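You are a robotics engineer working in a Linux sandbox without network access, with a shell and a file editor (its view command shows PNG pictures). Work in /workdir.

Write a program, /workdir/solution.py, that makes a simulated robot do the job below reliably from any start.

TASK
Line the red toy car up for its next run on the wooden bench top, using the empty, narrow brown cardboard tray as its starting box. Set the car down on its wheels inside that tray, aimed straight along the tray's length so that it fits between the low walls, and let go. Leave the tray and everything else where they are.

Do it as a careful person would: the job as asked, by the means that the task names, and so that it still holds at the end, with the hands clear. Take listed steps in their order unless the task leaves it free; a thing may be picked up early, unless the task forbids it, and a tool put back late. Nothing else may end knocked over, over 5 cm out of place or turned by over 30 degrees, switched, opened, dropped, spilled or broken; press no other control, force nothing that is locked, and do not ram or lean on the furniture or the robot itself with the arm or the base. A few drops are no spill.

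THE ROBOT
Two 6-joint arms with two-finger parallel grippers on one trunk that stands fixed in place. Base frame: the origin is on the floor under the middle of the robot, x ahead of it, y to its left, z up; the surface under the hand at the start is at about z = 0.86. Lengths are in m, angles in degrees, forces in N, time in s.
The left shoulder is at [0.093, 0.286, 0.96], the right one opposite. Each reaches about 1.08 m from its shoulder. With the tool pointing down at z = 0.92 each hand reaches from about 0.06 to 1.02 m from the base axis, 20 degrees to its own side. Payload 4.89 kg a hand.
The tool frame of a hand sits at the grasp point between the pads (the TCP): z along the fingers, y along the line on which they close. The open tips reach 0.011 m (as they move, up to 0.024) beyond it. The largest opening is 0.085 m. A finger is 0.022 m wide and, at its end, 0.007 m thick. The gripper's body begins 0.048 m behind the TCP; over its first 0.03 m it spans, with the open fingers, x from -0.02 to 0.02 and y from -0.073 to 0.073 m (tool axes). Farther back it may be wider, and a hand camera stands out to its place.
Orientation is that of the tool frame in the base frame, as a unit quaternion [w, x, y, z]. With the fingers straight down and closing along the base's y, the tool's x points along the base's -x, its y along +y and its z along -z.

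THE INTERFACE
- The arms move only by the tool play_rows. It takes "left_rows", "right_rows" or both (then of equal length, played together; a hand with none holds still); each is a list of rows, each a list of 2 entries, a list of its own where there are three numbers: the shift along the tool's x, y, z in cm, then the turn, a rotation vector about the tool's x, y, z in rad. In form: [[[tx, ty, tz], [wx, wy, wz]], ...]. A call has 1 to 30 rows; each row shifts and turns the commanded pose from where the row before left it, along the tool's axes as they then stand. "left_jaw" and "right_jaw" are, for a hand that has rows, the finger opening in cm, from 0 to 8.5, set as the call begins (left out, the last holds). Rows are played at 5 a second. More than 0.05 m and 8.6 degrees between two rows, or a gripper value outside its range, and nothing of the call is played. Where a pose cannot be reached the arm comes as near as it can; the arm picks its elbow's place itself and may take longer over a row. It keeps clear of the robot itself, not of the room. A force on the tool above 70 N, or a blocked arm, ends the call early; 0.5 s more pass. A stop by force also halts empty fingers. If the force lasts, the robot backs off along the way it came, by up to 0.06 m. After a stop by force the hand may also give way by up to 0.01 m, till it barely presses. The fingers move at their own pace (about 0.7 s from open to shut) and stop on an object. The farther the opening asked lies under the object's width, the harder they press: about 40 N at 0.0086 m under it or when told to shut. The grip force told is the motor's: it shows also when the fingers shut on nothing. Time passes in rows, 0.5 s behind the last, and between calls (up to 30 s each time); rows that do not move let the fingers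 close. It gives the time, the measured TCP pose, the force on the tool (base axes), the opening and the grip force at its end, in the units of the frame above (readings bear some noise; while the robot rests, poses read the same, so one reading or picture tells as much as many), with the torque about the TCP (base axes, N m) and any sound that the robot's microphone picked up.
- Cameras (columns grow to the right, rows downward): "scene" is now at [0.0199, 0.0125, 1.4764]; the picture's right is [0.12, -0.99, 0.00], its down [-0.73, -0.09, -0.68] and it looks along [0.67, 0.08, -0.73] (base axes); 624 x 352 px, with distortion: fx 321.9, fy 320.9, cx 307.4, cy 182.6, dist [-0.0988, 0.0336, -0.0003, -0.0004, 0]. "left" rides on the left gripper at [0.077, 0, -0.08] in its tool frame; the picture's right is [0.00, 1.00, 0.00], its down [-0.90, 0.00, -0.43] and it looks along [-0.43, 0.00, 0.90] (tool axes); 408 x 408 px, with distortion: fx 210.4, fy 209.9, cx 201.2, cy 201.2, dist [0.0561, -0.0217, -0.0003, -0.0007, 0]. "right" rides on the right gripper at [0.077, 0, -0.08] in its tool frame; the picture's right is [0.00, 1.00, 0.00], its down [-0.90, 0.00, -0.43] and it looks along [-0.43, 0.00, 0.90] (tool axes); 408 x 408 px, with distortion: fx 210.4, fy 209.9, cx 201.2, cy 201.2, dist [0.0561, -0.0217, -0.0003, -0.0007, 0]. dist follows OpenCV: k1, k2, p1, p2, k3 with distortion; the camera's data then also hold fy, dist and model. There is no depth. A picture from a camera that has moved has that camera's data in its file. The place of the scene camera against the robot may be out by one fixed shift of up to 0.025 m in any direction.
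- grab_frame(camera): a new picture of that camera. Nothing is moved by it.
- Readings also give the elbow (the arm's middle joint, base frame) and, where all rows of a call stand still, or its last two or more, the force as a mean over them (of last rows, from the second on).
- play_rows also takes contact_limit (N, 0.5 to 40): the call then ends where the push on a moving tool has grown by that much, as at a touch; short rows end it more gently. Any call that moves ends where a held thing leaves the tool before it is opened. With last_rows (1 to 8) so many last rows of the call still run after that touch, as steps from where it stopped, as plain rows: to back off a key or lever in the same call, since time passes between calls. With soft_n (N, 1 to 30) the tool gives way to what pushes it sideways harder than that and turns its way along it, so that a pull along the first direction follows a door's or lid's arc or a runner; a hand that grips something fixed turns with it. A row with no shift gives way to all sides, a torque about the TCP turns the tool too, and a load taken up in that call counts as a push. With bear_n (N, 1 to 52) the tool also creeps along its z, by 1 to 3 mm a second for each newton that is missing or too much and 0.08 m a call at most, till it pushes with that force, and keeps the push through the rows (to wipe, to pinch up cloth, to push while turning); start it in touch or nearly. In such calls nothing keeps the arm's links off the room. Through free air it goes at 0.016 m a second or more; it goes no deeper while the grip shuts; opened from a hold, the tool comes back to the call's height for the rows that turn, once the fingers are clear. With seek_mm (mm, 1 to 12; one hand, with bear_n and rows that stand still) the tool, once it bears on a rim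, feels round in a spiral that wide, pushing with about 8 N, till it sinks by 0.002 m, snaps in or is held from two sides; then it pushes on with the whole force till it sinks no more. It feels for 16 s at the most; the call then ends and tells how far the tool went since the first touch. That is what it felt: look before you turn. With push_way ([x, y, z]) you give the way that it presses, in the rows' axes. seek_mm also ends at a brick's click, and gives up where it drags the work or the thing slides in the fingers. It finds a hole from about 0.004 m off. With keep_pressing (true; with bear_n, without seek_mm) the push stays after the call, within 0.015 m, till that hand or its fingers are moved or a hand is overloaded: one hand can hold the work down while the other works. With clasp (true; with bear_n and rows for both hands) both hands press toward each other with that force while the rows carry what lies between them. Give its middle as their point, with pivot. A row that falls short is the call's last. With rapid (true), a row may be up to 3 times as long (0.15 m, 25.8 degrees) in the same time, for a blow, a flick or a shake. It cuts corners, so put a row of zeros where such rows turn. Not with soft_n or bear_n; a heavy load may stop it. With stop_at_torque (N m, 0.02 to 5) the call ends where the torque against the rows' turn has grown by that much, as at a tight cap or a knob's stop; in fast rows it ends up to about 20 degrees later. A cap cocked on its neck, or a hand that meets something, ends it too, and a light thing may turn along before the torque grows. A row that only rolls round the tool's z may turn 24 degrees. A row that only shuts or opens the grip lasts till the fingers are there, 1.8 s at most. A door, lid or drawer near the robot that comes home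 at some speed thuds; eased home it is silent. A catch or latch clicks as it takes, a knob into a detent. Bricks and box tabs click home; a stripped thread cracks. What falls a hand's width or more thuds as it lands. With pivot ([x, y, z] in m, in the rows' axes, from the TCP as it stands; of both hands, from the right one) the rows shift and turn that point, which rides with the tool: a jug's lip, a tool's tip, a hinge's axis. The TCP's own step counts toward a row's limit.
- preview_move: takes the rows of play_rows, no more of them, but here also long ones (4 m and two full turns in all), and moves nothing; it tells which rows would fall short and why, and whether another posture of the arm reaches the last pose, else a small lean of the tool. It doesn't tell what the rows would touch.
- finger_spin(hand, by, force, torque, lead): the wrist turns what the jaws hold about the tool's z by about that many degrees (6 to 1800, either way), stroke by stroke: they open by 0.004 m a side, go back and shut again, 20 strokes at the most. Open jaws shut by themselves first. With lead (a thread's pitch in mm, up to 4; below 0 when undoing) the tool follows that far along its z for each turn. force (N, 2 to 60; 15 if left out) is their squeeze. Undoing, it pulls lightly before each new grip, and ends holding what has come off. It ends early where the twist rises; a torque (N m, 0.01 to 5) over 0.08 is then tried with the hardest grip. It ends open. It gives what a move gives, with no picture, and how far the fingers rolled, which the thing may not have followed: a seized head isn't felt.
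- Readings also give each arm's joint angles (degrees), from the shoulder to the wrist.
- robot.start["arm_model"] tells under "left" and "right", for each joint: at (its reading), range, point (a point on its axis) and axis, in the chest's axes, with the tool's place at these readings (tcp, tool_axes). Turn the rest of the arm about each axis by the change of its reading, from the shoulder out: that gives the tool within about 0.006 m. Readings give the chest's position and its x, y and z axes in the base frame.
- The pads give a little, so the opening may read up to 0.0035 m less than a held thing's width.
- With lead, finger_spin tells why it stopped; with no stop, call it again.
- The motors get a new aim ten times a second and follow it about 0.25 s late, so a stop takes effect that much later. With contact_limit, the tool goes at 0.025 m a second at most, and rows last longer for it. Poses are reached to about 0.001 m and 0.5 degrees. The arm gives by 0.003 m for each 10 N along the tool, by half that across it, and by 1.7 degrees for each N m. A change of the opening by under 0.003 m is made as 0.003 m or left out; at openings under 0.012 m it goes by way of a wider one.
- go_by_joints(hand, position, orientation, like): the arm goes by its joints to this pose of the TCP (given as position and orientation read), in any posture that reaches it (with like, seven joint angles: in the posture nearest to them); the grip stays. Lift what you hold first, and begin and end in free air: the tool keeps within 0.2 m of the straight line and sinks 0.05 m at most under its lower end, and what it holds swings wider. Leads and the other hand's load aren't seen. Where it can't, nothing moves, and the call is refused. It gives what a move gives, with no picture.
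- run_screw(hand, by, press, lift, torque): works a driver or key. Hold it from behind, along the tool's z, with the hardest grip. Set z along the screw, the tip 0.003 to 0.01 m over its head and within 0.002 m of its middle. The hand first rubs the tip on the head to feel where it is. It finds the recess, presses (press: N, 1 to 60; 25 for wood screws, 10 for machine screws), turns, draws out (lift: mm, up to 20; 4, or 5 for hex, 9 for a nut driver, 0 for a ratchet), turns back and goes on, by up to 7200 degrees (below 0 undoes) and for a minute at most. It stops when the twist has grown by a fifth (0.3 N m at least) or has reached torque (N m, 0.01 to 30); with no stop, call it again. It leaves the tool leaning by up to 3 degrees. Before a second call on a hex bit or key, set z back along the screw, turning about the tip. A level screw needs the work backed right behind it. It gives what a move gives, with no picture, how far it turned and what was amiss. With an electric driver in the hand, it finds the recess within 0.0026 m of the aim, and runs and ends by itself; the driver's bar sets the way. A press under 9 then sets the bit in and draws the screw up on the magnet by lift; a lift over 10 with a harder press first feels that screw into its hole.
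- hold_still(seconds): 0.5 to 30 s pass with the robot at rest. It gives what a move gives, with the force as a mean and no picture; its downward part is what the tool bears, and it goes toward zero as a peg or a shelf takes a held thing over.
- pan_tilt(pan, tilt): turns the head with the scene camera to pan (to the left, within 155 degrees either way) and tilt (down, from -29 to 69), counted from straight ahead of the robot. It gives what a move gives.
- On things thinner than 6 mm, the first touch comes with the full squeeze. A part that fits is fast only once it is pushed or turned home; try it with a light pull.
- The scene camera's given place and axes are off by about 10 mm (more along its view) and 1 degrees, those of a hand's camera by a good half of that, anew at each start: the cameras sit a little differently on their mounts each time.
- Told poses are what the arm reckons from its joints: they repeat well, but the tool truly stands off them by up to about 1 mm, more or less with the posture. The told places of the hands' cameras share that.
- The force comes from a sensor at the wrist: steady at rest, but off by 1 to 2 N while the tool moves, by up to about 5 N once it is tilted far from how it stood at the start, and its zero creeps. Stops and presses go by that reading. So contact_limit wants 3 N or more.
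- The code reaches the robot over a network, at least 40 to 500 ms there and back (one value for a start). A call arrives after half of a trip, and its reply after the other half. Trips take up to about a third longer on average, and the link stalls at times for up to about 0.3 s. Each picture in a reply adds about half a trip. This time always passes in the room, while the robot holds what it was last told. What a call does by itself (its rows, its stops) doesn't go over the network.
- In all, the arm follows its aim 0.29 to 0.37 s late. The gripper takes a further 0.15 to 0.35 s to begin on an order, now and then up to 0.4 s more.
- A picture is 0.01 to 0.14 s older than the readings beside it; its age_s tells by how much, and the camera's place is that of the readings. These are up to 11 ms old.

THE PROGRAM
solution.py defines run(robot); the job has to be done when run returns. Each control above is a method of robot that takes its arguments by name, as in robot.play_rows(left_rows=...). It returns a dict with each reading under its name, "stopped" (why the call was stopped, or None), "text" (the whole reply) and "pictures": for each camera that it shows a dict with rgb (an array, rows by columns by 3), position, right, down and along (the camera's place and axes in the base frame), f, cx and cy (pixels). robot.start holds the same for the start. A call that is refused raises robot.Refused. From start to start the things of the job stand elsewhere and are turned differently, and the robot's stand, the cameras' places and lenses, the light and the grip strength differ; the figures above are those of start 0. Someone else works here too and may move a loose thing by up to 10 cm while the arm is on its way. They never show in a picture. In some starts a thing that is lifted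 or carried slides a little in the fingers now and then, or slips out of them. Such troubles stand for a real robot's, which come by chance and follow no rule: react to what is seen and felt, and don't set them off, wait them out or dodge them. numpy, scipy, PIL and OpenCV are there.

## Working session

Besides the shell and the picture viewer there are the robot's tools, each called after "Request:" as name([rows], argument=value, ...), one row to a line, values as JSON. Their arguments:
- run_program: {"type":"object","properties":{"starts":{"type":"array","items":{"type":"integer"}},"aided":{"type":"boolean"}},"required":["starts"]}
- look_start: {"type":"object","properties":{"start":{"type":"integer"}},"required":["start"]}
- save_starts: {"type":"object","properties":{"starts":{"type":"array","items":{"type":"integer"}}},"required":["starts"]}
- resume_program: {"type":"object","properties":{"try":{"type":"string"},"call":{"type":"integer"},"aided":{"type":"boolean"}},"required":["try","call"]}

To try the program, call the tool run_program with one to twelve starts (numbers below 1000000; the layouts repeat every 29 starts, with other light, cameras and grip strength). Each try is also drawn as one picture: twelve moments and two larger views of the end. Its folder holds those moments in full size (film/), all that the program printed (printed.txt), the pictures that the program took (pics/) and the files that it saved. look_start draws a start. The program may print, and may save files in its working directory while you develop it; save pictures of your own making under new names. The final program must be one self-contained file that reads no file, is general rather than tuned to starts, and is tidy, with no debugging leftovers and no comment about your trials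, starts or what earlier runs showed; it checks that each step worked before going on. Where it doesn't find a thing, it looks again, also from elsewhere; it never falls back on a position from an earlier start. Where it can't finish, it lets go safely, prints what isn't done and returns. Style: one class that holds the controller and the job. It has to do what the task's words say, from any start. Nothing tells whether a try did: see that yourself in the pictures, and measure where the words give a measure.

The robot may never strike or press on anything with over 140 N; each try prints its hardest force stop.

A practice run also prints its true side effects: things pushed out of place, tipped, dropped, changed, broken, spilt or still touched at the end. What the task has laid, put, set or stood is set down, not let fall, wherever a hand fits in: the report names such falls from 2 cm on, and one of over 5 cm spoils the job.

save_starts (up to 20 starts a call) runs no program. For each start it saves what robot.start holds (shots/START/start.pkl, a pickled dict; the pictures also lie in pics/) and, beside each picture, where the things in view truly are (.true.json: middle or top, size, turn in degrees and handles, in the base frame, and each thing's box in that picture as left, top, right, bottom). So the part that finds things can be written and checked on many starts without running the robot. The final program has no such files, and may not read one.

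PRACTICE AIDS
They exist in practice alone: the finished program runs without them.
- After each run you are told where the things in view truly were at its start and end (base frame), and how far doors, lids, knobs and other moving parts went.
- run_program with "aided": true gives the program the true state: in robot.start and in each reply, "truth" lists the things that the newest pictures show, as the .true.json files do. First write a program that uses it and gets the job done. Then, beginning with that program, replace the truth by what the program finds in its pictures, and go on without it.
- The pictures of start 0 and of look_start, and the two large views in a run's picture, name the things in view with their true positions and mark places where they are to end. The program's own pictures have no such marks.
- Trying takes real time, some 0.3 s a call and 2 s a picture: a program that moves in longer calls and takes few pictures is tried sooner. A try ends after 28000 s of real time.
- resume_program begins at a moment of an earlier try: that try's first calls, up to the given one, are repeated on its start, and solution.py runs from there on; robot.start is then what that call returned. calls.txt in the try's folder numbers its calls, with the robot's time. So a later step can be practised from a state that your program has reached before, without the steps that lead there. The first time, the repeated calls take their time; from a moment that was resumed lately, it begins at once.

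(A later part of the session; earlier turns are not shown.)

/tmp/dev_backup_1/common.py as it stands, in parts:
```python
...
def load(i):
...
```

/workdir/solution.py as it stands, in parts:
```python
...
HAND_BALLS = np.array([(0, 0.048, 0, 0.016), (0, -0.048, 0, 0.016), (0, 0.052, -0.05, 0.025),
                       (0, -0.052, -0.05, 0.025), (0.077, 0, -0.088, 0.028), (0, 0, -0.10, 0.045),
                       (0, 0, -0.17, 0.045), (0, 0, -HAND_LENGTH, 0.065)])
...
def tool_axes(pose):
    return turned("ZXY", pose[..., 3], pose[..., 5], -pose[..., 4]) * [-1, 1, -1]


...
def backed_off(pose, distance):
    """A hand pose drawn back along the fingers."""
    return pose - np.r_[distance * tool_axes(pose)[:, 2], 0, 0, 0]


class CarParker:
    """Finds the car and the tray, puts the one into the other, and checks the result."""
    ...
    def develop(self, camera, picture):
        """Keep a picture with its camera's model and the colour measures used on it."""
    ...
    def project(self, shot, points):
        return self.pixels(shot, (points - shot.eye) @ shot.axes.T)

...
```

Request:
run_program(starts=[41,42,43,44,45,46,47,48], aided=true)

```text
start 41: the program ran to its end; ended at 81 s after 56 calls; force stops 0; side effects: none; picture: runs/010_start41/film.png
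truly, at the start (base frame, m): toy car middle [0.937, -0.021, 0.891], turned -144.0 degrees; egg tray top [0.859, 0.118, 0.864], turned 78.0 degrees; sponge middle [0.61, -0.2, 0.876]; egg boiler lid middle [0.813, -0.262, 0.974], turned to -0.0 degrees (shut 0.0, open 105.0); egg boiler start button middle [0.753, -0.185, 0.894], slid to -0.0 (shut 0.0, open 0.002); rubber duck middle [0.687, -0.064, 0.898], turned 135.0 degrees; egg boiler middle [0.813, -0.262, 0.897], turned -135.0 degrees; egg boiler plug middle [0.899, -0.489, 1.03], turned -135.0 degrees; egg boiler cord middle [0.89, -0.44, 0.899]
truly, at the end (base frame, m): toy car middle [0.858, 0.123, 0.895], turned -102.0 degrees; egg tray top [0.858, 0.121, 0.864], turned 77.0 degrees; egg tray middle [0.858, 0.121, 0.871], turned 77.0 degrees; rubber duck middle [0.687, -0.064, 0.898], turned 135.0 degrees; egg boiler start button middle [0.753, -0.185, 0.894], slid to -0.0 (shut 0.0, open 0.002); lid middle [1.045, -0.182, 1.013], turned -135.0 degrees; egg boiler lid middle [0.813, -0.262, 0.974], turned to -0.0 degrees (shut 0.0, open 105.0); bottle of boiled water middle [1.045, -0.182, 0.939], turned -135.0 degrees; egg boiler middle [0.813, -0.262, 0.897], turned -135.0 degrees; sugar cube middle [1.148, -0.062, 0.87], turned -135.0 degrees; right bench top drawer middle [0.727, -0.083, 0.704], slid to 0.0 (shut 0.0, open 0.52); sugar cube middle [1.166, -0.078, 0.87], turned -133.0 degrees; sponge middle [0.61, -0.2, 0.876]; sugar cube middle [1.191, -0.02, 0.87], turned -129.0 degrees; sugar cube middle [1.188, -0.058, 0.87], turned -131.0 degrees; sugar box middle [1.179, -0.076, 0.87], turned -135.0 degrees
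truly, parts that move: egg boiler lid turns from 0 (shut) to 105 (open) degrees: -0 at the start, -0 to -0 on the way, -0 at the end; egg boiler start button slides from 0 (shut) to 2 (open) mm: -0 at the start, -0 to -0 on the way, -0 at the end; right bench top drawer slides from 0 (shut) to 520 (open) mm: 0 at the start, 0 to 0 on the way, 0 at the end; buckwheat dispenser crank turns from 0 (shut) to 360 (open) degrees: 0 at the start, 0 to 0 on the way, 0 at the end
Setback: the car slipped out of the fingers
Done: the car stands on its wheels in the tray, along its length.

start 42: the program ran to its end; ended at 88 s after 73 calls; force stops 0; side effects: none; picture: runs/010_start42/film.png
truly, at the start (base frame, m): toy car middle [0.759, 0.096, 0.891], turned -50.0 degrees; egg tray top [0.707, 0.255, 0.864], turned -135.0 degrees; rubber duck middle [0.523, 0.099, 0.898], turned 135.0 degrees; sponge middle [0.575, -0.165, 0.876]; egg boiler start button middle [0.718, -0.149, 0.894], slid to -0.0 (shut 0.0, open 0.002); egg tray middle [0.707, 0.255, 0.871], turned -135.0 degrees; egg boiler lid middle [0.778, -0.227, 0.974], turned to -0.0 degrees (shut 0.0, open 105.0); egg boiler middle [0.778, -0.226, 0.897], turned -135.0 degrees
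truly, at the end (base frame, m): toy car middle [0.711, 0.255, 0.895], turned -137.0 degrees; egg tray top [0.707, 0.255, 0.864], turned -135.0 degrees; egg tray middle [0.707, 0.255, 0.871], turned -135.0 degrees; rubber duck middle [0.523, 0.099, 0.898], turned 135.0 degrees; kitchen scale middle [1.082, 0.417, 0.869], turned 135.0 degrees; sponge middle [0.575, -0.165, 0.876]
truly, parts that move: egg boiler start button slides from 0 (shut) to 2 (open) mm: -0 at the start, -0 to -0 on the way, -0 at the end; egg boiler lid turns from 0 (shut) to 105 (open) degrees: -0 at the start, -0 to -0 on the way, -0 at the end; right bench top drawer slides from 0 (shut) to 520 (open) mm: 0 at the start, 0 to 0 on the way, 0 at the end
Setback: the car slipped out of the fingers
Done: the car stands on its wheels in the tray, along its length.

start 43: the program ran to its end; ended at 151 s after 94 calls; force stops 0; side effects: none; picture: runs/010_start43/film.png
truly, at the start (base frame, m): toy car middle [0.902, -0.073, 0.891], turned -57.0 degrees; egg tray top [0.795, 0.121, 0.864], turned 78.0 degrees; sponge middle [0.646, -0.235, 0.876]; egg boiler lid middle [0.849, -0.297, 0.974], turned to -0.0 degrees (shut 0.0, open 105.0); egg boiler start button middle [0.788, -0.22, 0.894], slid to -0.0 (shut 0.0, open 0.002); rubber duck middle [0.719, -0.097, 0.898], turned 135.0 degrees; egg boiler middle [0.849, -0.297, 0.897], turned -135.0 degrees; egg boiler cord middle [0.925, -0.476, 0.899]
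truly, at the end (base frame, m): toy car middle [0.778, 0.126, 0.895], turned -108.0 degrees; egg tray top [0.777, 0.126, 0.864], turned 71.0 degrees; egg tray middle [0.777, 0.126, 0.871], turned 71.0 degrees; rubber duck middle [0.719, -0.097, 0.898], turned 135.0 degrees; egg boiler start button middle [0.788, -0.22, 0.894], slid to -0.0 (shut 0.0, open 0.002); sponge middle [0.646, -0.235, 0.876]; right bench top drawer middle [0.762, -0.119, 0.704], slid to 0.0 (shut 0.0, open 0.52); kitchen scale middle [1.153, 0.346, 0.869], turned 135.0 degrees
truly, parts that move: egg boiler lid turns from 0 (shut) to 105 (open) degrees: -0 at the start, -0 to -0 on the way, -0 at the end; egg boiler start button slides from 0 (shut) to 2 (open) mm: -0 at the start, -0 to -0 on the way, -0 at the end; right bench top drawer slides from 0 (shut) to 520 (open) mm: 0 at the start, 0 to 0 on the way, 0 at the end; buckwheat dispenser crank turns from 0 (shut) to 360 (open) degrees: 0 at the start, 0 to 0 on the way, 0 at the end
Setback: the car slipped out of the fingers
Setback: stopped in row 4 (left hand): the held thing left the tool; the commanded pose is now the measured one
Setback: stopped in row 4 (left hand): the held thing left the tool; the commanded pose is now the measured one
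Done: the car stands on its wheels in the tray, along its length.

start 44: the program ran to its end; ended at 110 s after 78 calls; force stops 0; side effects: none; picture: runs/010_start44/film.png
truly, at the start (base frame, m): toy car middle [0.974, -0.098, 0.891], turned -106.0 degrees; egg tray top [0.828, 0.155, 0.864], turned -110.0 degrees; sponge middle [0.61, -0.2, 0.876]; rubber duck middle [0.627, -0.005, 0.898], turned 135.0 degrees; egg boiler lid middle [0.813, -0.262, 0.974], turned to -0.0 degrees (shut 0.0, open 105.0); egg boiler start button middle [0.753, -0.185, 0.894], slid to -0.0 (shut 0.0, open 0.002); egg tray middle [0.828, 0.155, 0.871], turned -110.0 degrees; egg boiler middle [0.813, -0.262, 0.897], turned -135.0 degrees
truly, at the end (base frame, m): toy car middle [0.823, 0.153, 0.895], turned -114.0 degrees; egg tray top [0.824, 0.154, 0.864], turned -115.0 degrees; egg tray middle [0.824, 0.154, 0.871], turned -115.0 degrees; rubber duck middle [0.627, -0.005, 0.898], turned 135.0 degrees; kitchen scale middle [1.117, 0.382, 0.869], turned 135.0 degrees; egg boiler start button middle [0.753, -0.185, 0.894], slid to -0.0 (shut 0.0, open 0.002); china bowl middle [1.229, 0.171, 0.888], turned 135.0 degrees; buckwheat dispenser crank middle [1.254, 0.09, 1.065], turned to 0.0 degrees (shut 0.0, open 360.0); lid middle [1.049, -0.185, 1.013], turned -138.0 degrees; sponge middle [0.61, -0.2, 0.876]; bottle of boiled water middle [1.049, -0.185, 0.939], turned -138.0 degrees
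truly, parts that move: egg boiler lid turns from 0 (shut) to 105 (open) degrees: -0 at the start, -0 to -0 on the way, -0 at the end; egg boiler start button slides from 0 (shut) to 2 (open) mm: -0 at the start, -0 to -0 on the way, -0 at the end; right bench top drawer slides from 0 (shut) to 520 (open) mm: 0 at the start, 0 to 0 on the way, 0 at the end; buckwheat dispenser crank turns from 0 (shut) to 360 (open) degrees: 0 at the start, 0 to 0 on the way, 0 at the end; kitchen scale tare button slides from 0 (shut) to 2 (open) mm: -0 at the start, -0 to -0 on the way, -0 at the end
Setback: the car slipped out of the fingers
Setback: stopped in row 4 (right hand): the held thing left the tool; the commanded pose is now the measured one
Setback: stopped in row 2 (left hand): the held thing left the tool; the commanded pose is now the measured one
Done: the car stands on its wheels in the tray, along its length.

start 45: the program ran to its end; ended at 93 s after 58 calls; force stops 0; side effects: none; picture: runs/010_start45/film.png
truly, at the start (base frame, m): toy car middle [0.892, 0.065, 0.891], turned 59.0 degrees; egg tray top [0.768, 0.209, 0.864], turned 7.0 degrees; sponge middle [0.646, -0.235, 0.876]; rubber duck middle [0.582, 0.04, 0.898], turned 135.0 degrees; egg boiler start button middle [0.788, -0.22, 0.894], slid to -0.0 (shut 0.0, open 0.002); egg boiler lid middle [0.849, -0.297, 0.974], turned to -0.0 degrees (shut 0.0, open 105.0); egg tray middle [0.768, 0.209, 0.871], turned 7.0 degrees; egg boiler middle [0.849, -0.297, 0.897], turned -135.0 degrees
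truly, at the end (base frame, m): toy car middle [0.776, 0.219, 0.895], turned 7.0 degrees; egg tray middle [0.768, 0.217, 0.871], turned 7.0 degrees; rubber duck middle [0.582, 0.04, 0.898], turned 135.0 degrees; kitchen scale middle [1.153, 0.346, 0.869], turned 135.0 degrees; sponge middle [0.646, -0.235, 0.876]
truly, parts that move: egg boiler start button slides from 0 (shut) to 2 (open) mm: -0 at the start, -0 to -0 on the way, -0 at the end; egg boiler lid turns from 0 (shut) to 105 (open) degrees: -0 at the start, -0 to -0 on the way, -0 at the end; right bench top drawer slides from 0 (shut) to 520 (open) mm: 0 at the start, 0 to 0 on the way, 0 at the end; buckwheat dispenser crank turns from 0 (shut) to 360 (open) degrees: 0 at the start, 0 to 0 on the way, 0 at the end
Setback: the car slipped out of the fingers
Done: the car stands on its wheels in the tray, along its length.

start 46: the program ran to its end; ended at 85 s after 58 calls; force stops 0; side effects: none; picture: runs/010_start46/film.png
truly, at the start (base frame, m): toy car middle [0.798, -0.004, 0.891], turned 89.0 degrees; egg tray top [0.692, 0.187, 0.864], turned 53.0 degrees; rubber duck middle [0.574, -0.034, 0.898], turned 135.0 degrees; sponge middle [0.575, -0.165, 0.876]; egg boiler start button middle [0.718, -0.149, 0.894], slid to -0.0 (shut 0.0, open 0.002); egg boiler lid middle [0.778, -0.227, 0.974], turned to -0.0 degrees (shut 0.0, open 105.0); egg tray middle [0.692, 0.187, 0.871], turned 53.0 degrees; egg boiler middle [0.778, -0.226, 0.897], turned -135.0 degrees
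truly, at the end (base frame, m): toy car middle [0.692, 0.186, 0.895], turned 53.0 degrees; egg tray top [0.692, 0.187, 0.864], turned 53.0 degrees; egg tray middle [0.692, 0.187, 0.871], turned 53.0 degrees; rubber duck middle [0.574, -0.034, 0.898], turned 135.0 degrees; right bench top drawer middle [0.691, -0.048, 0.704], slid to 0.0 (shut 0.0, open 0.52); sponge middle [0.575, -0.165, 0.876]
truly, parts that move: egg boiler start button slides from 0 (shut) to 2 (open) mm: -0 at the start, -0 to -0 on the way, -0 at the end; egg boiler lid turns from 0 (shut) to 105 (open) degrees: -0 at the start, -0 to -0 on the way, -0 at the end; right bench top drawer slides from 0 (shut) to 520 (open) mm: 0 at the start, 0 to 0 on the way, 0 at the end
Setback: the car slipped out of the fingers
Done: the car stands on its wheels in the tray, along its length.

start 47: the program ran to its end; ended at 134 s after 101 calls; force stops 0; side effects: none; picture: runs/010_start47/film.png
truly, at the start (base frame, m): toy car middle [0.876, -0.037, 0.891], turned -23.0 degrees; egg tray top [0.754, 0.165, 0.864], turned -115.0 degrees; sponge middle [0.61, -0.2, 0.876]; rubber duck middle [0.621, -0.058, 0.898], turned 135.0 degrees; egg boiler start button middle [0.753, -0.185, 0.894], slid to -0.0 (shut 0.0, open 0.002); egg boiler lid middle [0.813, -0.262, 0.974], turned to -0.0 degrees (shut 0.0, open 105.0); egg boiler middle [0.813, -0.262, 0.897], turned -135.0 degrees; egg tray middle [0.754, 0.165, 0.871], turned -115.0 degrees
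truly, at the end (base frame, m): toy car middle [0.748, 0.168, 0.895], turned 66.0 degrees; egg tray top [0.746, 0.165, 0.864], turned -114.0 degrees; egg tray middle [0.746, 0.165, 0.871], turned -114.0 degrees; rubber duck middle [0.621, -0.058, 0.898], turned 135.0 degrees; right bench top drawer middle [0.727, -0.083, 0.704], slid to 0.0 (shut 0.0, open 0.52); egg boiler lid middle [0.813, -0.262, 0.974], turned to -0.0 degrees (shut 0.0, open 105.0); egg boiler middle [0.813, -0.262, 0.897], turned -135.0 degrees
truly, parts that move: egg boiler start button slides from 0 (shut) to 2 (open) mm: -0 at the start, -0 to -0 on the way, -0 at the end; egg boiler lid turns from 0 (shut) to 105 (open) degrees: -0 at the start, -0 to -0 on the way, -0 at the end; right bench top drawer slides from 0 (shut) to 520 (open) mm: 0 at the start, 0 to 0 on the way, 0 at the end
Setback: the car slipped out of the fingers
Done: the car stands on its wheels in the tray, along its length.

start 48: the program ran to its end; ended at 138 s after 100 calls; force stops 0; side effects: none; picture: runs/010_start48/film.png
truly, at the start (base frame, m): toy car middle [0.861, 0.121, 0.891], turned 52.0 degrees; egg tray top [0.737, 0.341, 0.864], turned -123.0 degrees; egg tray middle [0.737, 0.341, 0.871], turned -123.0 degrees; rubber duck middle [0.54, 0.153, 0.898], turned 135.0 degrees; sponge middle [0.61, -0.129, 0.876]; egg boiler start button middle [0.753, -0.114, 0.894], slid to -0.0 (shut 0.0, open 0.002); egg boiler lid middle [0.813, -0.191, 0.974], turned to -0.0 degrees (shut 0.0, open 105.0)
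truly, at the end (base frame, m): toy car middle [0.731, 0.345, 0.895], turned 57.0 degrees; egg tray top [0.731, 0.345, 0.864], turned -123.0 degrees; egg tray middle [0.731, 0.345, 0.871], turned -123.0 degrees; rubber duck middle [0.54, 0.153, 0.898], turned 135.0 degrees; kitchen scale middle [1.117, 0.453, 0.869], turned 135.0 degrees
truly, parts that move: egg boiler start button slides from 0 (shut) to 2 (open) mm: -0 at the start, -0 to -0 on the way, -0 at the end; egg boiler lid turns from 0 (shut) to 105 (open) degrees: -0 at the start, -0 to -0 on the way, -0 at the end; right bench top drawer slides from 0 (shut) to 520 (open) mm: 0 at the start, 0 to 0 on the way, 0 at the end; buckwheat dispenser crank turns from 0 (shut) to 360 (open) degrees: 0 at the start, 0 to 0 on the way, 0 at the end; kitchen scale tare button slides from 0 (shut) to 2 (open) mm: -0 at the start, -0 to -0 on the way, -0 at the end; right bench middle drawer slides from 0 (shut) to 520 (open) mm: 0 at the start, 0 to 0 on the way, 0 at the end
Setback: the car slipped out of the fingers
Setback: the tray is no longer where it was
Done: the car stands on its wheels in the tray, along its length.
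```

```bash
cd /workdir; python3 dev/summ.py 010; for s in 43 44; do echo == $s; cut -c1-135 runs/010_start$s/trace.txt | sed 's/TRUE //g; s/toy car/C/; s/egg tray/T/' | grep -v sight_car | awk '/DROP/{p=1} p' | head -64; done
```

```text
010_start41 pics 20 hang (18, 19) clr [0.45, 0.46] [0.59, 0.65, 0.65, 0.48] spotcost 61 minov 0.84 corr 0
010_start42 pics 28 hang (15, 22) clr [0.64, 0.46, 0.62, 0.56] [0.65, 0.6, 0.6, 0.62] spotcost 40 minov 0.73 corr 1
010_start43 pics 31 hang (17, 17) clr [0.59, 0.46] [0.48, 0.73, 0.73, 0.74, 0.74, 0.72, 0.72, 0.71] spotcost 66 minov 0.76 corr 0 MOVED egg tray pic8 [-0.006  0.004  0.   ]
010_start44 pics 28 hang (16, 19) clr [0.59, 0.51] [0.57, 0.56, 0.56, 0.53, 0.58, 0.65] spotcost 77 minov 0.77 corr 0 MOVED bottle of boiled water pic4 [ 0.004 -0.003  0.   ] MOVED egg tray pic14 [-0.005 -0.001  0.   ]
010_start45 pics 21 hang (18, 18) clr [0.68, 0.58] [0.69, 0.64, 0.64, 0.57] spotcost 81 minov 0.85 corr 0 MOVED egg tray pic10 [0.    0.008 0.   ]
010_start46 pics 21 hang (15, 15) clr [0.49, 0.45] [0.68, 0.66, 0.66, 0.7] spotcost 53 minov 0.8 corr 0
010_start47 pics 41 hang (16, 28) clr [0.53, 0.52, 0.57, 0.51, 0.57, 0.5, 0.52, 0.57, 0.5] [0.44, 0.55, 0.55, 0.53] spotcost 45 minov 0.75 corr 1 MOVED egg tray pic15 [-0.008 -0.001  0.   ]
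010_start48 pics 38 hang (15, 17) clr [0.34, 0.47, 0.52] [0.66, 0.71, 0.58, 0.68, 0.65] spotcost 80 minov 0.75 corr 0 MOVED egg tray pic14 [-0.006  0.004  0.   ]
== 43
DROP
  44.2 let_go() None
       pic 7 scene C [0.854, 0.036, 0.891] -87.0 0 T [0.789, 0.125, 0.864] 77.0 
  50.4 spot_car() car[0.8352 0.0172 0.891 ] yaw -97.6 tilt 0.0 cost 18 ov 0.66
  50.4 plan_grip() plan left cost -14 [ 0.835  0.017  0.906 82.448  0.     0.   ] -> 78
       pic 8 left C [0.854, 0.036, 0.891] -87.0 0 T [0.789, 0.125, 0.864] 77.0 
  54.5 spot_car() car[0.8567 0.035  0.891 ] yaw -87.0 tilt 0.0 cost 33 ov 0.85
  54.5 fit_tray(0.12, 60) tray[ 0.7894  0.1254 76.75  ] sc 1.005 merit 0.67 seen 0.92 clear 0.73
  54.5 spot_car() car[0.8567 0.035  0.891 ] yaw -87.0 tilt 0.0 cost 33 ov 0.85
  54.5 fit_tray(0.03, 9) tray[ 0.7893  0.125  76.75  ] sc 1.005 merit 0.67 seen 0.92 clear 0.73
  54.5 is_parked() False
  54.5 plan_grip() plan left cost -14 [ 0.857  0.035  0.906 93.05   0.     0.   ] -> 77
       pic 9 left C [0.854, 0.036, 0.891] -87.0 0 T [0.789, 0.125, 0.864] 77.0 
  57.5 spot_car() car[0.8552 0.0348 0.891 ] yaw -87.0 tilt 0.0 cost 24 ov 0.88
  57.5 plan_grip() plan left cost -14 [ 0.855  0.035  0.906 93.015  0.     0.   ] -> 77
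       pic 10 left C [0.854, 0.036, 0.891] -87.0 0 T [0.789, 0.125, 0.864] 77.0 
  59.8 spot_car() car[0.8542 0.0353 0.891 ] yaw -86.6 tilt 0.0 cost 29 ov 0.89
       pic 11 left C [0.854, 0.036, 0.891] -87.0 0 T [0.789, 0.125, 0.864] 77.0 
  64.9 refit_car() car[0.8544 0.0353 0.8911] yaw -87.5 tilt 0.3 cost 47 ov 0.82
  69.9 STOP stopped in row 4 (left hand): the held thing left the tool; the commanded pose is now the 
  73.9 let_go() None
       pic 12 scene C [0.846, 0.026, 0.891] -84.0 0 T [0.783, 0.125, 0.864] 74.0 
  80.2 spot_car() car[0.8266 0.0077 0.891 ] yaw -94.7 tilt 0.0 cost 17 ov 0.64
  80.2 plan_grip() plan left cost -13 [ 0.827  0.008  0.906 85.325  0.     0.   ] -> 77
       pic 13 left C [0.846, 0.026, 0.891] -84.0 0 T [0.783, 0.125, 0.864] 74.0 
  84.0 spot_car() car[0.8491 0.0252 0.891 ] yaw -83.3 tilt 0.0 cost 32 ov 0.86
  84.0 fit_tray(0.12, 60) tray[ 0.7831  0.1252 74.    ] sc 1.005 merit 0.70 seen 0.96 clear 0.74
  84.0 spot_car() car[0.8491 0.0252 0.891 ] yaw -83.3 tilt 0.0 cost 32 ov 0.86
  84.0 fit_tray(0.03, 9) tray[ 0.7831  0.1252 74.    ] sc 1.005 merit 0.70 seen 0.96 clear 0.74
  84.0 is_parked() False
  84.0 plan_grip() plan left cost -13 [ 0.849  0.025  0.906 96.708  0.     0.   ] -> 74
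       pic 14 left C [0.846, 0.026, 0.891] -84.0 0 T [0.783, 0.125, 0.864] 74.0 
  88.0 spot_car() car[0.847  0.0254 0.891 ] yaw -83.1 tilt 0.0 cost 24 ov 0.89
  88.0 plan_grip() plan left cost -13 [ 0.847  0.025  0.906 96.914  0.     0.   ] -> 74
       pic 15 left C [0.846, 0.026, 0.891] -84.0 0 T [0.783, 0.125, 0.864] 74.0 
  90.1 spot_car() car[0.8464 0.0257 0.891 ] yaw -83.1 tilt 0.0 cost 25 ov 0.90
       pic 16 left C [0.846, 0.026, 0.891] -84.0 0 T [0.783, 0.125, 0.864] 74.0 
  94.7 refit_car() car[0.8473 0.0258 0.8915] yaw -84.7 tilt 2.3 cost 43 ov 0.84
  99.6 STOP stopped in row 4 (left hand): the held thing left the tool; the commanded pose is now the 
 104.2 let_go() None
       pic 17 scene C [0.842, 0.021, 0.891] -85.0 0 T [0.777, 0.126, 0.864] 71.0 
 110.3 spot_car() car[0.8212 0.0018 0.891 ] yaw -87.2 tilt 0.0 cost 22 ov 0.61
 110.3 plan_grip() plan left cost -13 [ 0.821  0.002  0.906 92.783  0.     0.   ] -> 74
       pic 18 left C [0.842, 0.021, 0.891] -85.0 0 T [0.777, 0.126, 0.864] 71.0 
 114.3 spot_car() car[0.8443 0.0196 0.891 ] yaw -85.2 tilt 0.0 cost 34 ov 0.84
 114.3 fit_tray(0.12, 60) tray[ 0.7774  0.1259 71.5   ] sc 1.005 merit 0.72 seen 1.00 clear 0.72
 114.3 spot_car() car[0.8443 0.0196 0.891 ] yaw -85.2 tilt 0.0 cost 34 ov 0.84
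 114.3 fit_tray(0.03, 9) tray[ 0.7774  0.1259 71.5   ] sc 1.005 merit 0.71 seen 1.00 clear 0.72
 114.3 is_parked() False
 114.3 plan_grip() plan left cost -13 [ 0.844  0.02   0.906 94.809  0.     0.   ] -> 72
       pic 19 left C [0.842, 0.021, 0.891] -85.0 0 T [0.777, 0.126, 0.864] 71.0 
 117.8 spot_car() car[0.8423 0.0203 0.891 ] yaw -84.9 tilt 0.0 cost 25 ov 0.90
 117.8 plan_grip() plan left cost -13 [ 0.842  0.02   0.906 95.11   0.     0.   ] -> 72
       pic 20 left C [0.842, 0.021, 0.891] -85.0 0 T [0.777, 0.126, 0.864] 71.0 
 119.9 spot_car() car[0.8415 0.0207 0.891 ] yaw -84.5 tilt 0.0 cost 27 ov 0.90
       pic 21 left C [0.842, 0.021, 0.891] -85.0 0 T [0.777, 0.126, 0.864] 71.0 
 125.0 refit_car() car[0.8424 0.0204 0.8914] yaw -85.7 tilt 0.7 cost 47 ov 0.83
       pic 22 left C [0.841, 0.021, 0.936] -85.0 1 T [0.777, 0.126, 0.864] 71.0 
 129.8 refit_car() car[0.8417 0.0215 0.936 ] yaw -85.0 tilt 0.2 cost 43 ov 0.84
 129.8 fit_tray(0.012, 3) tray[ 0.778   0.1257 71.5   ] sc 1.005 merit 0.73 seen 1.00 clear 0.73
       pic 23 left C [0.83, 0.059, 0.935] -91.0 1 T [0.777, 0.126, 0.864] 71.0 
 131.5 refit_car() car[0.8299 0.059  0.9348] yaw -90.9 tilt 2.1 cost 38 ov 0.83
       pic 24 left C [0.817, 0.098, 0.938] -97.0 0 T [0.777, 0.126, 0.864] 71.0 
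 132.9 refit_car() car[0.8174 0.0974 0.9365] yaw -97.1 tilt 2.1 cost 39 ov 0.82
== 44
DROP
  35.5 STOP stopped in row 4 (right hand): the held thing left the tool; the commanded pose is now the
       pic 9 scene C [0.811, 0.086, 0.906] -97.0 20 T [0.825, 0.155, 0.864] -110.0 
  42.0 spot_car() car[0.8604 0.0919 0.891 ] yaw -86.1 tilt 0.0 cost 16 ov 0.68
  42.0 plan_grip() plan left cost 2 [ 0.86   0.092  0.906 93.859  0.     0.   ] -> 70
       pic 10 left C [0.811, 0.086, 0.906] -97.0 20 T [0.825, 0.155, 0.864] -110.0 
  45.8 spot_car() car[0.8081 0.087  0.902 ] yaw -96.7 tilt 18.8 cost 25 ov 0.88
  45.8 fit_tray(0.12, 60) tray[ 0.824  0.157 69.75 ] sc 0.985 merit 0.36 seen 0.64 clear 0.56
  45.8 spot_car() car[0.8081 0.087  0.902 ] yaw -96.7 tilt 18.8 cost 25 ov 0.88
  45.8 fit_tray(0.03, 9) tray[ 0.824  0.157 69.75 ] sc 0.985 merit 0.36 seen 0.64 clear 0.56
  45.8 is_parked() False
  45.8 plan_grip() plan left cost -14 [ 0.808  0.087  0.917 83.326  0.     0.   ] -> 70
       pic 11 left C [0.811, 0.086, 0.906] -97.0 20 T [0.825, 0.155, 0.864] -110.0 
  50.0 spot_car() car[0.808  0.0871 0.8999] yaw -95.1 tilt 15.7 cost 16 ov 0.90
  50.0 plan_grip() plan left cost -14 [ 0.808  0.087  0.915 84.894  0.     0.   ] -> 70
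       pic 12 left C [0.811, 0.086, 0.906] -97.0 20 T [0.825, 0.155, 0.864] -110.0 
  52.5 spot_car() car[0.8062 0.085  0.9033] yaw -89.4 tilt 0.0 cost 77 ov 0.86
       pic 13 left C [0.811, 0.086, 0.906] -97.0 20 T [0.825, 0.155, 0.864] -110.0 
  57.7 refit_car() car[0.808  0.0861 0.9023] yaw -90.7 tilt 7.4 cost 47 ov 0.84
       pic 14 left C [0.807, 0.087, 0.945] -95.0 9 T [0.823, 0.154, 0.864] -114.0 
  62.3 refit_car() car[0.807  0.0871 0.9424] yaw -95.7 tilt 4.3 cost 45 ov 0.77
  62.3 fit_tray(0.012, 3) tray[ 0.8242  0.1563 70.    ] sc 0.990 merit 0.35 seen 0.64 clear 0.55
  63.9 STOP stopped in row 2 (left hand): the held thing left the tool; the commanded pose is now the 
  67.3 let_go() None
       pic 15 scene C [0.817, 0.114, 0.903] -99.0 13 T [0.824, 0.154, 0.864] -114.0 
  73.1 spot_car() car[0.8591 0.1235 0.891 ] yaw -75.5 tilt 0.0 cost 18 ov 0.62
  73.1 plan_grip() plan left cost -12 [  0.859   0.123   0.906 104.489   0.      0.   ] -> 70
       pic 16 left C [0.817, 0.114, 0.903] -99.0 13 T [0.824, 0.154, 0.864] -114.0 
  77.1 spot_car() car[0.8156 0.1086 0.9024] yaw -99.1 tilt 0.0 cost 22 ov 0.90
  77.1 fit_tray(0.12, 60) tray[ 0.823   0.1547 65.5   ] sc 1.000 merit 0.33 seen 0.63 clear 0.53
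  77.1 spot_car() car[0.8156 0.1086 0.9024] yaw -99.1 tilt 0.0 cost 22 ov 0.90
  77.1 fit_tray(0.03, 9) tray[ 0.8235  0.1558 66.    ] sc 0.990 merit 0.36 seen 0.63 clear 0.58
  77.1 is_parked() False
  77.1 plan_grip() plan left cost -14 [ 0.816  0.109  0.917 80.889  0.     0.   ] -> 66
       pic 17 left C [0.817, 0.114, 0.903] -99.0 13 T [0.824, 0.154, 0.864] -114.0 
  79.8 spot_car() car[0.8156 0.1138 0.8941] yaw 81.6 tilt 0.0 cost 15 ov 0.79
  79.8 plan_grip() plan left cost -14 [ 0.816  0.114  0.909 81.604  0.     0.   ] -> 66
       pic 18 left C [0.817, 0.114, 0.903] -99.0 13 T [0.824, 0.154, 0.864] -114.0 
  81.8 spot_car() car[0.8163 0.113  0.8967] yaw -98.7 tilt 0.0 cost 56 ov 0.75
       pic 19 left C [0.817, 0.114, 0.903] -99.0 13 T [0.824, 0.154, 0.864] -114.0 
  86.9 refit_car() car[0.8169 0.1128 0.8989] yaw -98.6 tilt 10.4 cost 47 ov 0.82
       pic 20 left C [0.817, 0.114, 0.948] -99.0 13 T [0.824, 0.154, 0.864] -115.0 
  91.4 refit_car() car[0.8166 0.1129 0.9448] yaw -99.0 tilt 11.6 cost 48 ov 0.81
  91.4 fit_tray(0.012, 3) tray[ 0.8237  0.1555 66.5   ] sc 1.000 merit 0.36 seen 0.63 clear 0.57
       pic 21 left C [0.828, 0.149, 0.948] -105.0 13 T [0.824, 0.154, 0.864] -115.0 
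  92.9 refit_car() car[0.8277 0.1479 0.9452] yaw -104.2 tilt 11.7 cost 46 ov 0.80
       pic 22 left C [0.839, 0.185, 0.947] -111.0 13 T [0.824, 0.154, 0.864] -115.0 
  94.1 refit_car() car[0.8381 0.1836 0.9443] yaw -110.0 tilt 11.7 cost 45 ov 0.81
       pic 23 left C [0.844, 0.202, 0.946] -114.0 13 T [0.824, 0.154, 0.864] -115.0 
  95.2 refit_car() car[0.8434 0.2017 0.9443] yaw -113.2 tilt 10.0 cost 47 ov 0.80
  95.2 fit_tray(0.005, 1.5) tray[ 0.8241  0.1553 65.75  ] sc 0.980 merit 0.20 seen 0.34 clear 0.59
  95.2 fit_tray(0.13, 45) tray[ 0.92    0.1796 42.5   ] sc 0.990 merit 0.15 seen 0.83 clear 0.18
  95.2 check_tray() True
       pic 24 left C [0.831, 0.172, 0.946] -114.0 13 T [0.824, 0.154, 0.864] -115.0 
  97.1 refit_car() car[0.8304 0.1715 0.9439] yaw -113.0 tilt 9.9 cost 49 ov 0.80
       pic 25 left C [0.824, 0.156, 0.945] -113.0 13 T [0.824, 0.154, 0.864] -115.0 
  98.1 refit_car() car[0.8235 0.1552 0.9432] yaw -112.6 tilt 10.3 cost 46 ov 0.80
 102.7 STOP stopped in row 14 (left hand): the force on the tool changed by as much as was asked; the 
 102.7 touch_down() None
       pic 26 left C [0.825, 0.156, 0.903] -114.0 13 T [0.824, 0.154, 0.864] -115.0 
 102.7 refit_car() car[0.8237 0.1552 0.9017] yaw -113.1 tilt 9.7 cost 47 ov 0.80
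 102.7 fit_tray(0.005, 1.5) tray[ 0.8222  0.1544 66.    ] sc 0.995 merit 0.19 seen 0.39 clear 0.51
 102.7 fit_tray(0.13, 45) tray[ 0.7841  0.2952 76.75  ] sc 0.965 merit 0.24 seen 0.76 clear 0.32
 102.7 check_tray() True
```

```bash
cd /workdir; cut -c1-135 runs/010_start44/trace.txt | sed 's/TRUE //g; s/toy car/C/; s/egg tray/T/' | grep -v sight_car | head -22; python3 dev/t_map.py runs/010_start44; python3 - <<'E'
import pickle,numpy as np,cv2
d=pickle.load(open('runs/010_start44/log.pkl','rb'))
ims=[d['start']['pictures']['right']['rgb']]+[l['pic']['rgb'] for l in d['log'][1:5]]
m=cv2.imread('/tmp/map.png')[:,:300]; m=cv2.resize(m[:,40:260],(408,408),interpolation=cv2.INTER_NEAREST)
ims=[i[...,::-1] for i in ims]+[m]
cv2.imwrite('/tmp/a.png',np.vstack([np.hstack(ims[:3]),np.hstack(ims[3:])]))
print([t for t in d['log'][3]['truth'] if 'bottle' in t['name'] or t['name']=='lid'])
E
```

```text
       pic 0 scene C [0.974, -0.098, 0.891] -106.0 0 T [0.828, 0.155, 0.864] -110.0 
   5.7 spot_car() car[ 0.9954 -0.0917  0.891 ] yaw -128.4 tilt 0.0 cost 13 ov 0.62
   5.7 plan_grip() plan right cost 48 [   0.99    -0.099    0.909 -128.406  -25.       0.   ] -> 245
       pic 1 right C [0.974, -0.098, 0.891] -106.0 0 T [0.828, 0.155, 0.864] -110.0 
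  11.6 spot_car() car[ 0.9787 -0.0914  0.8947] yaw -101.9 tilt 0.0 cost 45 ov 0.56
  11.6 fit_tray(0.12, 60) tray[ 0.8286  0.1567 70.    ] sc 0.995 merit 0.57 seen 1.00 clear 0.57
  11.6 plan_grip() plan right cost 27 [   0.99    -0.099    0.909 -128.406  -25.       0.   ] -> 250
       pic 2 right C [0.974, -0.098, 0.891] -106.0 0 T [0.828, 0.155, 0.864] -110.0 
  15.0 spot_car() car[ 0.9746 -0.097   0.891 ] yaw -106.0 tilt 0.0 cost 17 ov 0.88
  15.0 plan_grip() plan right cost 19 [   0.972   -0.107    0.909 -106.001  -30.       0.   ] -> 250
       pic 3 right C [0.974, -0.098, 0.891] -106.0 0 T [0.828, 0.155, 0.864] -110.0 
  17.1 spot_car() car[ 0.9746 -0.0971  0.891 ] yaw -106.1 tilt 0.0 cost 24 ov 0.89
       pic 4 right C [0.974, -0.098, 0.891] -106.0 0 T [0.828, 0.155, 0.864] -110.0 
  21.9 refit_car() car[ 0.9746 -0.0963  0.888 ] yaw -106.2 tilt 1.9 cost 31 ov 0.88
       pic 5 right C [0.973, -0.098, 0.938] -106.0 0 T [0.828, 0.155, 0.864] -110.0 
  25.7 refit_car() car[ 0.973  -0.0979  0.9365] yaw -106.6 tilt 1.3 cost 61 ov 0.85
  25.7 fit_tray(0.012, 3) tray[ 0.8286  0.1567 70.    ] sc 0.995 merit 0.57 seen 1.00 clear 0.57
       pic 6 right C [0.894, 0.007, 0.938] -108.0 0 T [0.828, 0.155, 0.864] -110.0 
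  28.1 refit_car() car[0.8932 0.0068 0.9355] yaw -108.8 tilt 0.8 cost 61 ov 0.84
       pic 7 right C [0.859, 0.051, 0.939] -109.0 0 T [0.828, 0.155, 0.864] -110.0 
  29.5 refit_car() car[0.859  0.0512 0.9365] yaw -109.0 tilt 0.8 cost 63 ov 0.82
       pic 8 right C [0.834, 0.08, 0.94] -109.0 0 T [0.828, 0.155, 0.864] -110.0 
[{'name': 'bottle of boiled water', 'centre': [1.045, -0.183, 0.939], 'size': [0.06, 0.06, 0.158], 'yaw': -135.0, 'tilt': 0, 'foot_top_z': [0.86, 1.018]}, {'name': 'lid', 'centre': [1.046, -0.183, 1.014], 'size': [0.036, 0.036, 0.016], 'yaw': -135.0, 'tilt': 0, 'foot_top_z': [1.005, 1.022]}]
```

View /tmp/a.png

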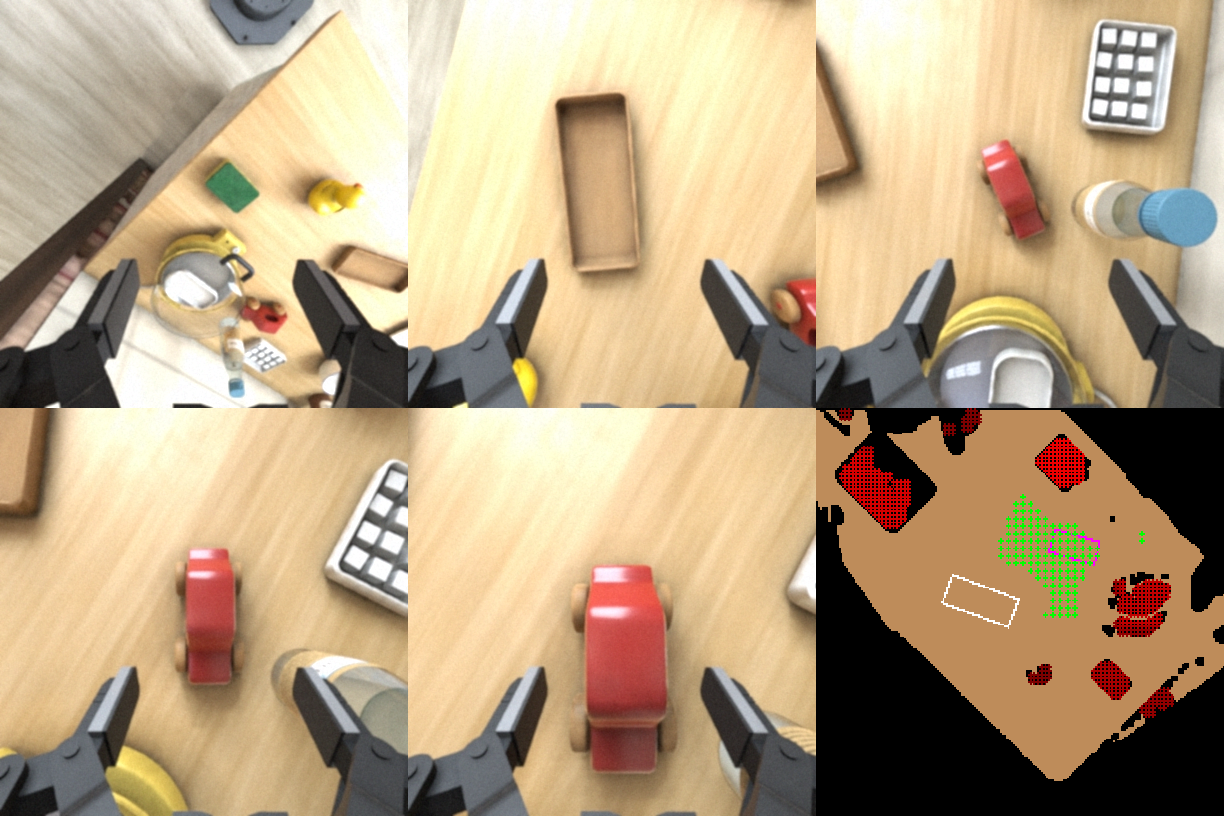

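```bash
cd /workdir; cat dev/common.py; python3 - <<'E'
import json,glob,numpy as np
for i in range(29):
    T={}
    for f in glob.glob(f'shots/{i}/pics/*.true.json')+glob.glob(f'shots/{i}/*.true.json'):
        d=json.load(open(f)); d=d if isinstance(d,list) else d.get('things',d)
        for t in d:
            if 'centre' in t: T[t['name']]=t
    if i==0:
        for n,t in T.items(): print(n,t['centre'],t.get('size'),t.get('foot_top_z'))
    if 'toy car' not in T: print(i,'no car'); continue
    c=np.array(T['toy car']['centre'][:2])
    print(i,c,T['toy car']['yaw'],' '.join(f"{n[:10]}:{np.linalg.norm(np.array(t['centre'][:2])-c)*100:.0f}" for n,t in T.items() if n not in('toy car','sugar cube','lid','egg tray') and 'boiler ' not in n and 'drawer' not in n and np.linalg.norm(np.array(t['centre'][:2])-c)<0.25))
E
```

```text
import pickle,json,numpy as np
def load(i):
    s=pickle.load(open(f'/workdir/shots/{i}/start.pkl','rb'))
    t={}
    for c in ['left','right','scene']:
        for th in json.load(open(f'/workdir/shots/{i}/pics/000_{c}.true.json'))['things']:
            if 'centre' in th: t[th['name']]=th
            elif 'top' in th: t[th['name']+' top']=th
    return s,t
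toy car [0.881, 0.127, 0.891] [0.125, 0.062, 0.062] [0.86, 0.922]
sponge [0.646, -0.165, 0.876] None None
rubber duck [0.634, 0.059, 0.898] [0.086, 0.068, 0.075] [0.86, 0.935]
egg boiler start button [0.788, -0.149, 0.894] None None
egg boiler lid [0.849, -0.227, 0.974] None None
egg boiler [0.849, -0.226, 0.897] [0.18, 0.22, 0.075] [0.86, 0.934]
egg tray [0.808, 0.291, 0.871] [0.19, 0.08, 0.022] [0.86, 0.882]
0 [0.881 0.127] 59.0 
1 [0.847 0.014] 72.0 
2 [ 0.959 -0.071] 67.0 egg boiler:24
3 [0.849 0.071] 68.0 
4 [0.919 0.185] -176.0 rubber duc:21
5 [0.87  0.013] 154.0 
6 [ 0.984 -0.013] 17.0 
7 [0.812 0.06 ] 3.0 
8 [0.842 0.07 ] 14.0 
9 [ 0.939 -0.038] -12.0 
10 [0.798 0.001] 48.0 rubber duc:21 egg boiler:23
11 [ 0.952 -0.098] 169.0 egg boiler:21
12 [ 0.937 -0.021] -144.0 
13 [0.759 0.096] -50.0 rubber duc:24
14 [ 0.902 -0.073] -57.0 rubber duc:18 egg boiler:23
15 [ 0.974 -0.098] -106.0 egg boiler:23
16 [0.892 0.065] 59.0 
17 [ 0.798 -0.004] 89.0 rubber duc:23
18 [ 0.876 -0.037] -23.0 egg boiler:23
19 [0.861 0.121] 52.0 
20 [ 0.905 -0.088] 149.0 
21 [0.786 0.099] 83.0 rubber duc:24
22 [ 0.938 -0.025] -89.0 
23 [1.03  0.076] 177.0 
24 [ 0.878 -0.057] 152.0 egg boiler:22
25 [0.82  0.059] -180.0 rubber duc:24
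26 [ 0.937 -0.025] 53.0 
27 [0.84  0.057] 58.0 rubber duc:25
28 [ 0.902 -0.055] 102.0 egg boiler:25
```

```bash
cd /workdir/dev; cat > /tmp/t.py <<'E'
import importlib.util,numpy as np
spec=importlib.util.spec_from_file_location('sol','/workdir/solution.py'); S=importlib.util.module_from_spec(spec); spec.loader.exec_module(S)
g=np.array([0.972,-0.107,0.909,-106,-30,0])
def cyl(p,c,r,z1):
    d=np.linalg.norm(p[:,:2]-c,axis=1)-r; h=p[:,2]-z1
    return np.hypot(np.maximum(d,0),np.maximum(h,0))+np.minimum(np.maximum(d,h),0)
for d in (0.15,0.1,0.07,0.04,0):
    p=S.backed_off(g,d); b=p[:3]+S.HAND_BALLS[:,:3]@S.tool_axes(p).T
    print(d,np.round((np.minimum(cyl(b,[1.045,-0.182],0.03,0.98),cyl(b,[1.045,-0.182],0.018,1.022))-S.HAND_BALLS[:,3])*1000), np.round((cyl(b,[0.813,-0.262],0.09,1.01)-S.HAND_BALLS[:,3])*1000))
E
python3 /tmp/t.py; python3 - <<'E'
import pickle,numpy as np,cv2,glob
# blue-cap statistics
import importlib.util
spec=importlib.util.spec_from_file_location('sol','/workdir/solution.py'); S=importlib.util.module_from_spec(spec); spec.loader.exec_module(S)
from types import SimpleNamespace as N
from scipy import ndimage
for f in sorted(glob.glob('/workdir/runs/0[01][09]_start*')):
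    d=pickle.load(open(f+'/log.pkl','rb')); j=S.CarParker(N(start=d['start']))
    b=[t['centre'] for l in d['log'] for t in l['truth'] if t['name']=='egg boiler lid']
    if not b: continue
    b=np.array(b[0][:2])+[0.232,0.080]
    for l in d['log'][:5]:
        j.state=l['state']; j.develop(l['cam'],l['pic'])
    o=[]
    for sh in j.shots:
        if sh.camera=='scene': continue
        uv=j.project(sh,np.r_[b,1.018][None])[0]
        w=sh.warmth-np.percentile(sh.warmth,50)
        lab,n=ndimage.label(sh.warmth<-0.3)
        if (uv>3).all() and (uv<404).all(): 
            u,v=np.round(uv).astype(int); o.append(f"cap {sh.warmth[v-5:v+6,u-5:u+6].min():.2f} d{np.linalg.norm(np.r_[b,1.018]-sh.eye):.2f}")
        m=np.ones_like(sh.warmth,bool)
        if uv[0]>-1000: 
            yy,xx=np.mgrid[:408,:408]; m=np.hypot(xx-uv[0],yy-uv[1])>12+210*0.05/np.linalg.norm(np.r_[b,1.018]-sh.eye)
        o.append(f"[{ndimage.maximum_filter(sh.warmth,3)[m].min():.2f}]")
    print(f[-7:],' '.join(o))
E
```

```text
0.15 [ 19. 108.  49. 121. 122.  98. 160. 208.] [ 95.  36.  96.  50. 141.  77. 133. 174.]
0.1 [  4.  94.   7. 103.  89.  59. 115. 161.] [107.  50.  89.  25. 120.  45.  92. 131.]
0.07 [  0.  94.  -3.  93.  74.  41.  90. 133.] [117.  64.  95.  30. 114.  34.  70. 106.]
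0.04 [  7.  96. -13.  88.  67.  30.  66. 106.] [128.  78. 104.  44. 115.  33.  51.  82.]
0 [ 21. 102.  -8.  90.  70.  18.  41.  71.] [143.  97. 118.  63. 125.  45.  34.  51.]
start29 [-0.15] [-0.16] [-0.10] [-0.10] [-0.09] [-0.09]
start30 [-0.05] [-0.09] [-0.01] [-0.04] [-0.03] [0.03]
start31 [-0.17] [-0.25] [-0.13] [-0.12] [-0.11] [-0.11]
start32 [-0.07] [-0.21] [-0.05] [-0.05] [-0.05] [-0.04]
start34 [-0.09] cap 0.10 d0.64 [-0.14] [-0.08] [-0.02] cap -0.11 d0.37 [0.01] cap -0.40 d0.39 [0.02]
start35 [-0.12] [-0.19] [-0.08] cap -0.47 d0.26 [-0.05] [-0.04] [-0.05]
start36 [-0.08] [-0.18] [-0.06] [-0.00] [0.00] [-0.01]
start37 [-0.13] [-0.26] [-0.14] [-0.10] [-0.11] [-0.11]
start38 [-0.09] [-0.01] [0.11] [0.11] [0.10] [0.12]
start39 [0.01] cap 0.04 d0.60 [-0.18] [0.01] [0.02] [0.04] [0.04]
start40 [-0.09] [-0.21] [-0.08] cap -0.46 d0.27 [-0.06] [-0.04] [-0.14]
start41 [-0.17] [-0.21] [-0.11] [-0.08] [-0.12] [-0.10]
start42 [-0.15] [-0.17] [-0.13] [-0.13] [-0.10] [-0.10]
start43 [-0.11] [-0.28] [-0.20] [-0.09] [-0.09] [-0.09]
start44 [-0.12] cap -0.45 d0.64 [-0.23] [-0.12] cap -0.55 d0.16 [-0.14] [-0.12] [-0.12]
start45 [-0.03] [-0.06] [0.00] [0.04] [0.03] [0.00]
start46 [-0.03] [-0.12] [-0.01] [-0.07] [-0.01] [-0.01]
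start47 [-0.14] [-0.24] [-0.12] [-0.24] [-0.13] [-0.08]
start48 [-0.14] [-0.28] [-0.15] [-0.14] [-0.14] [-0.14]
```

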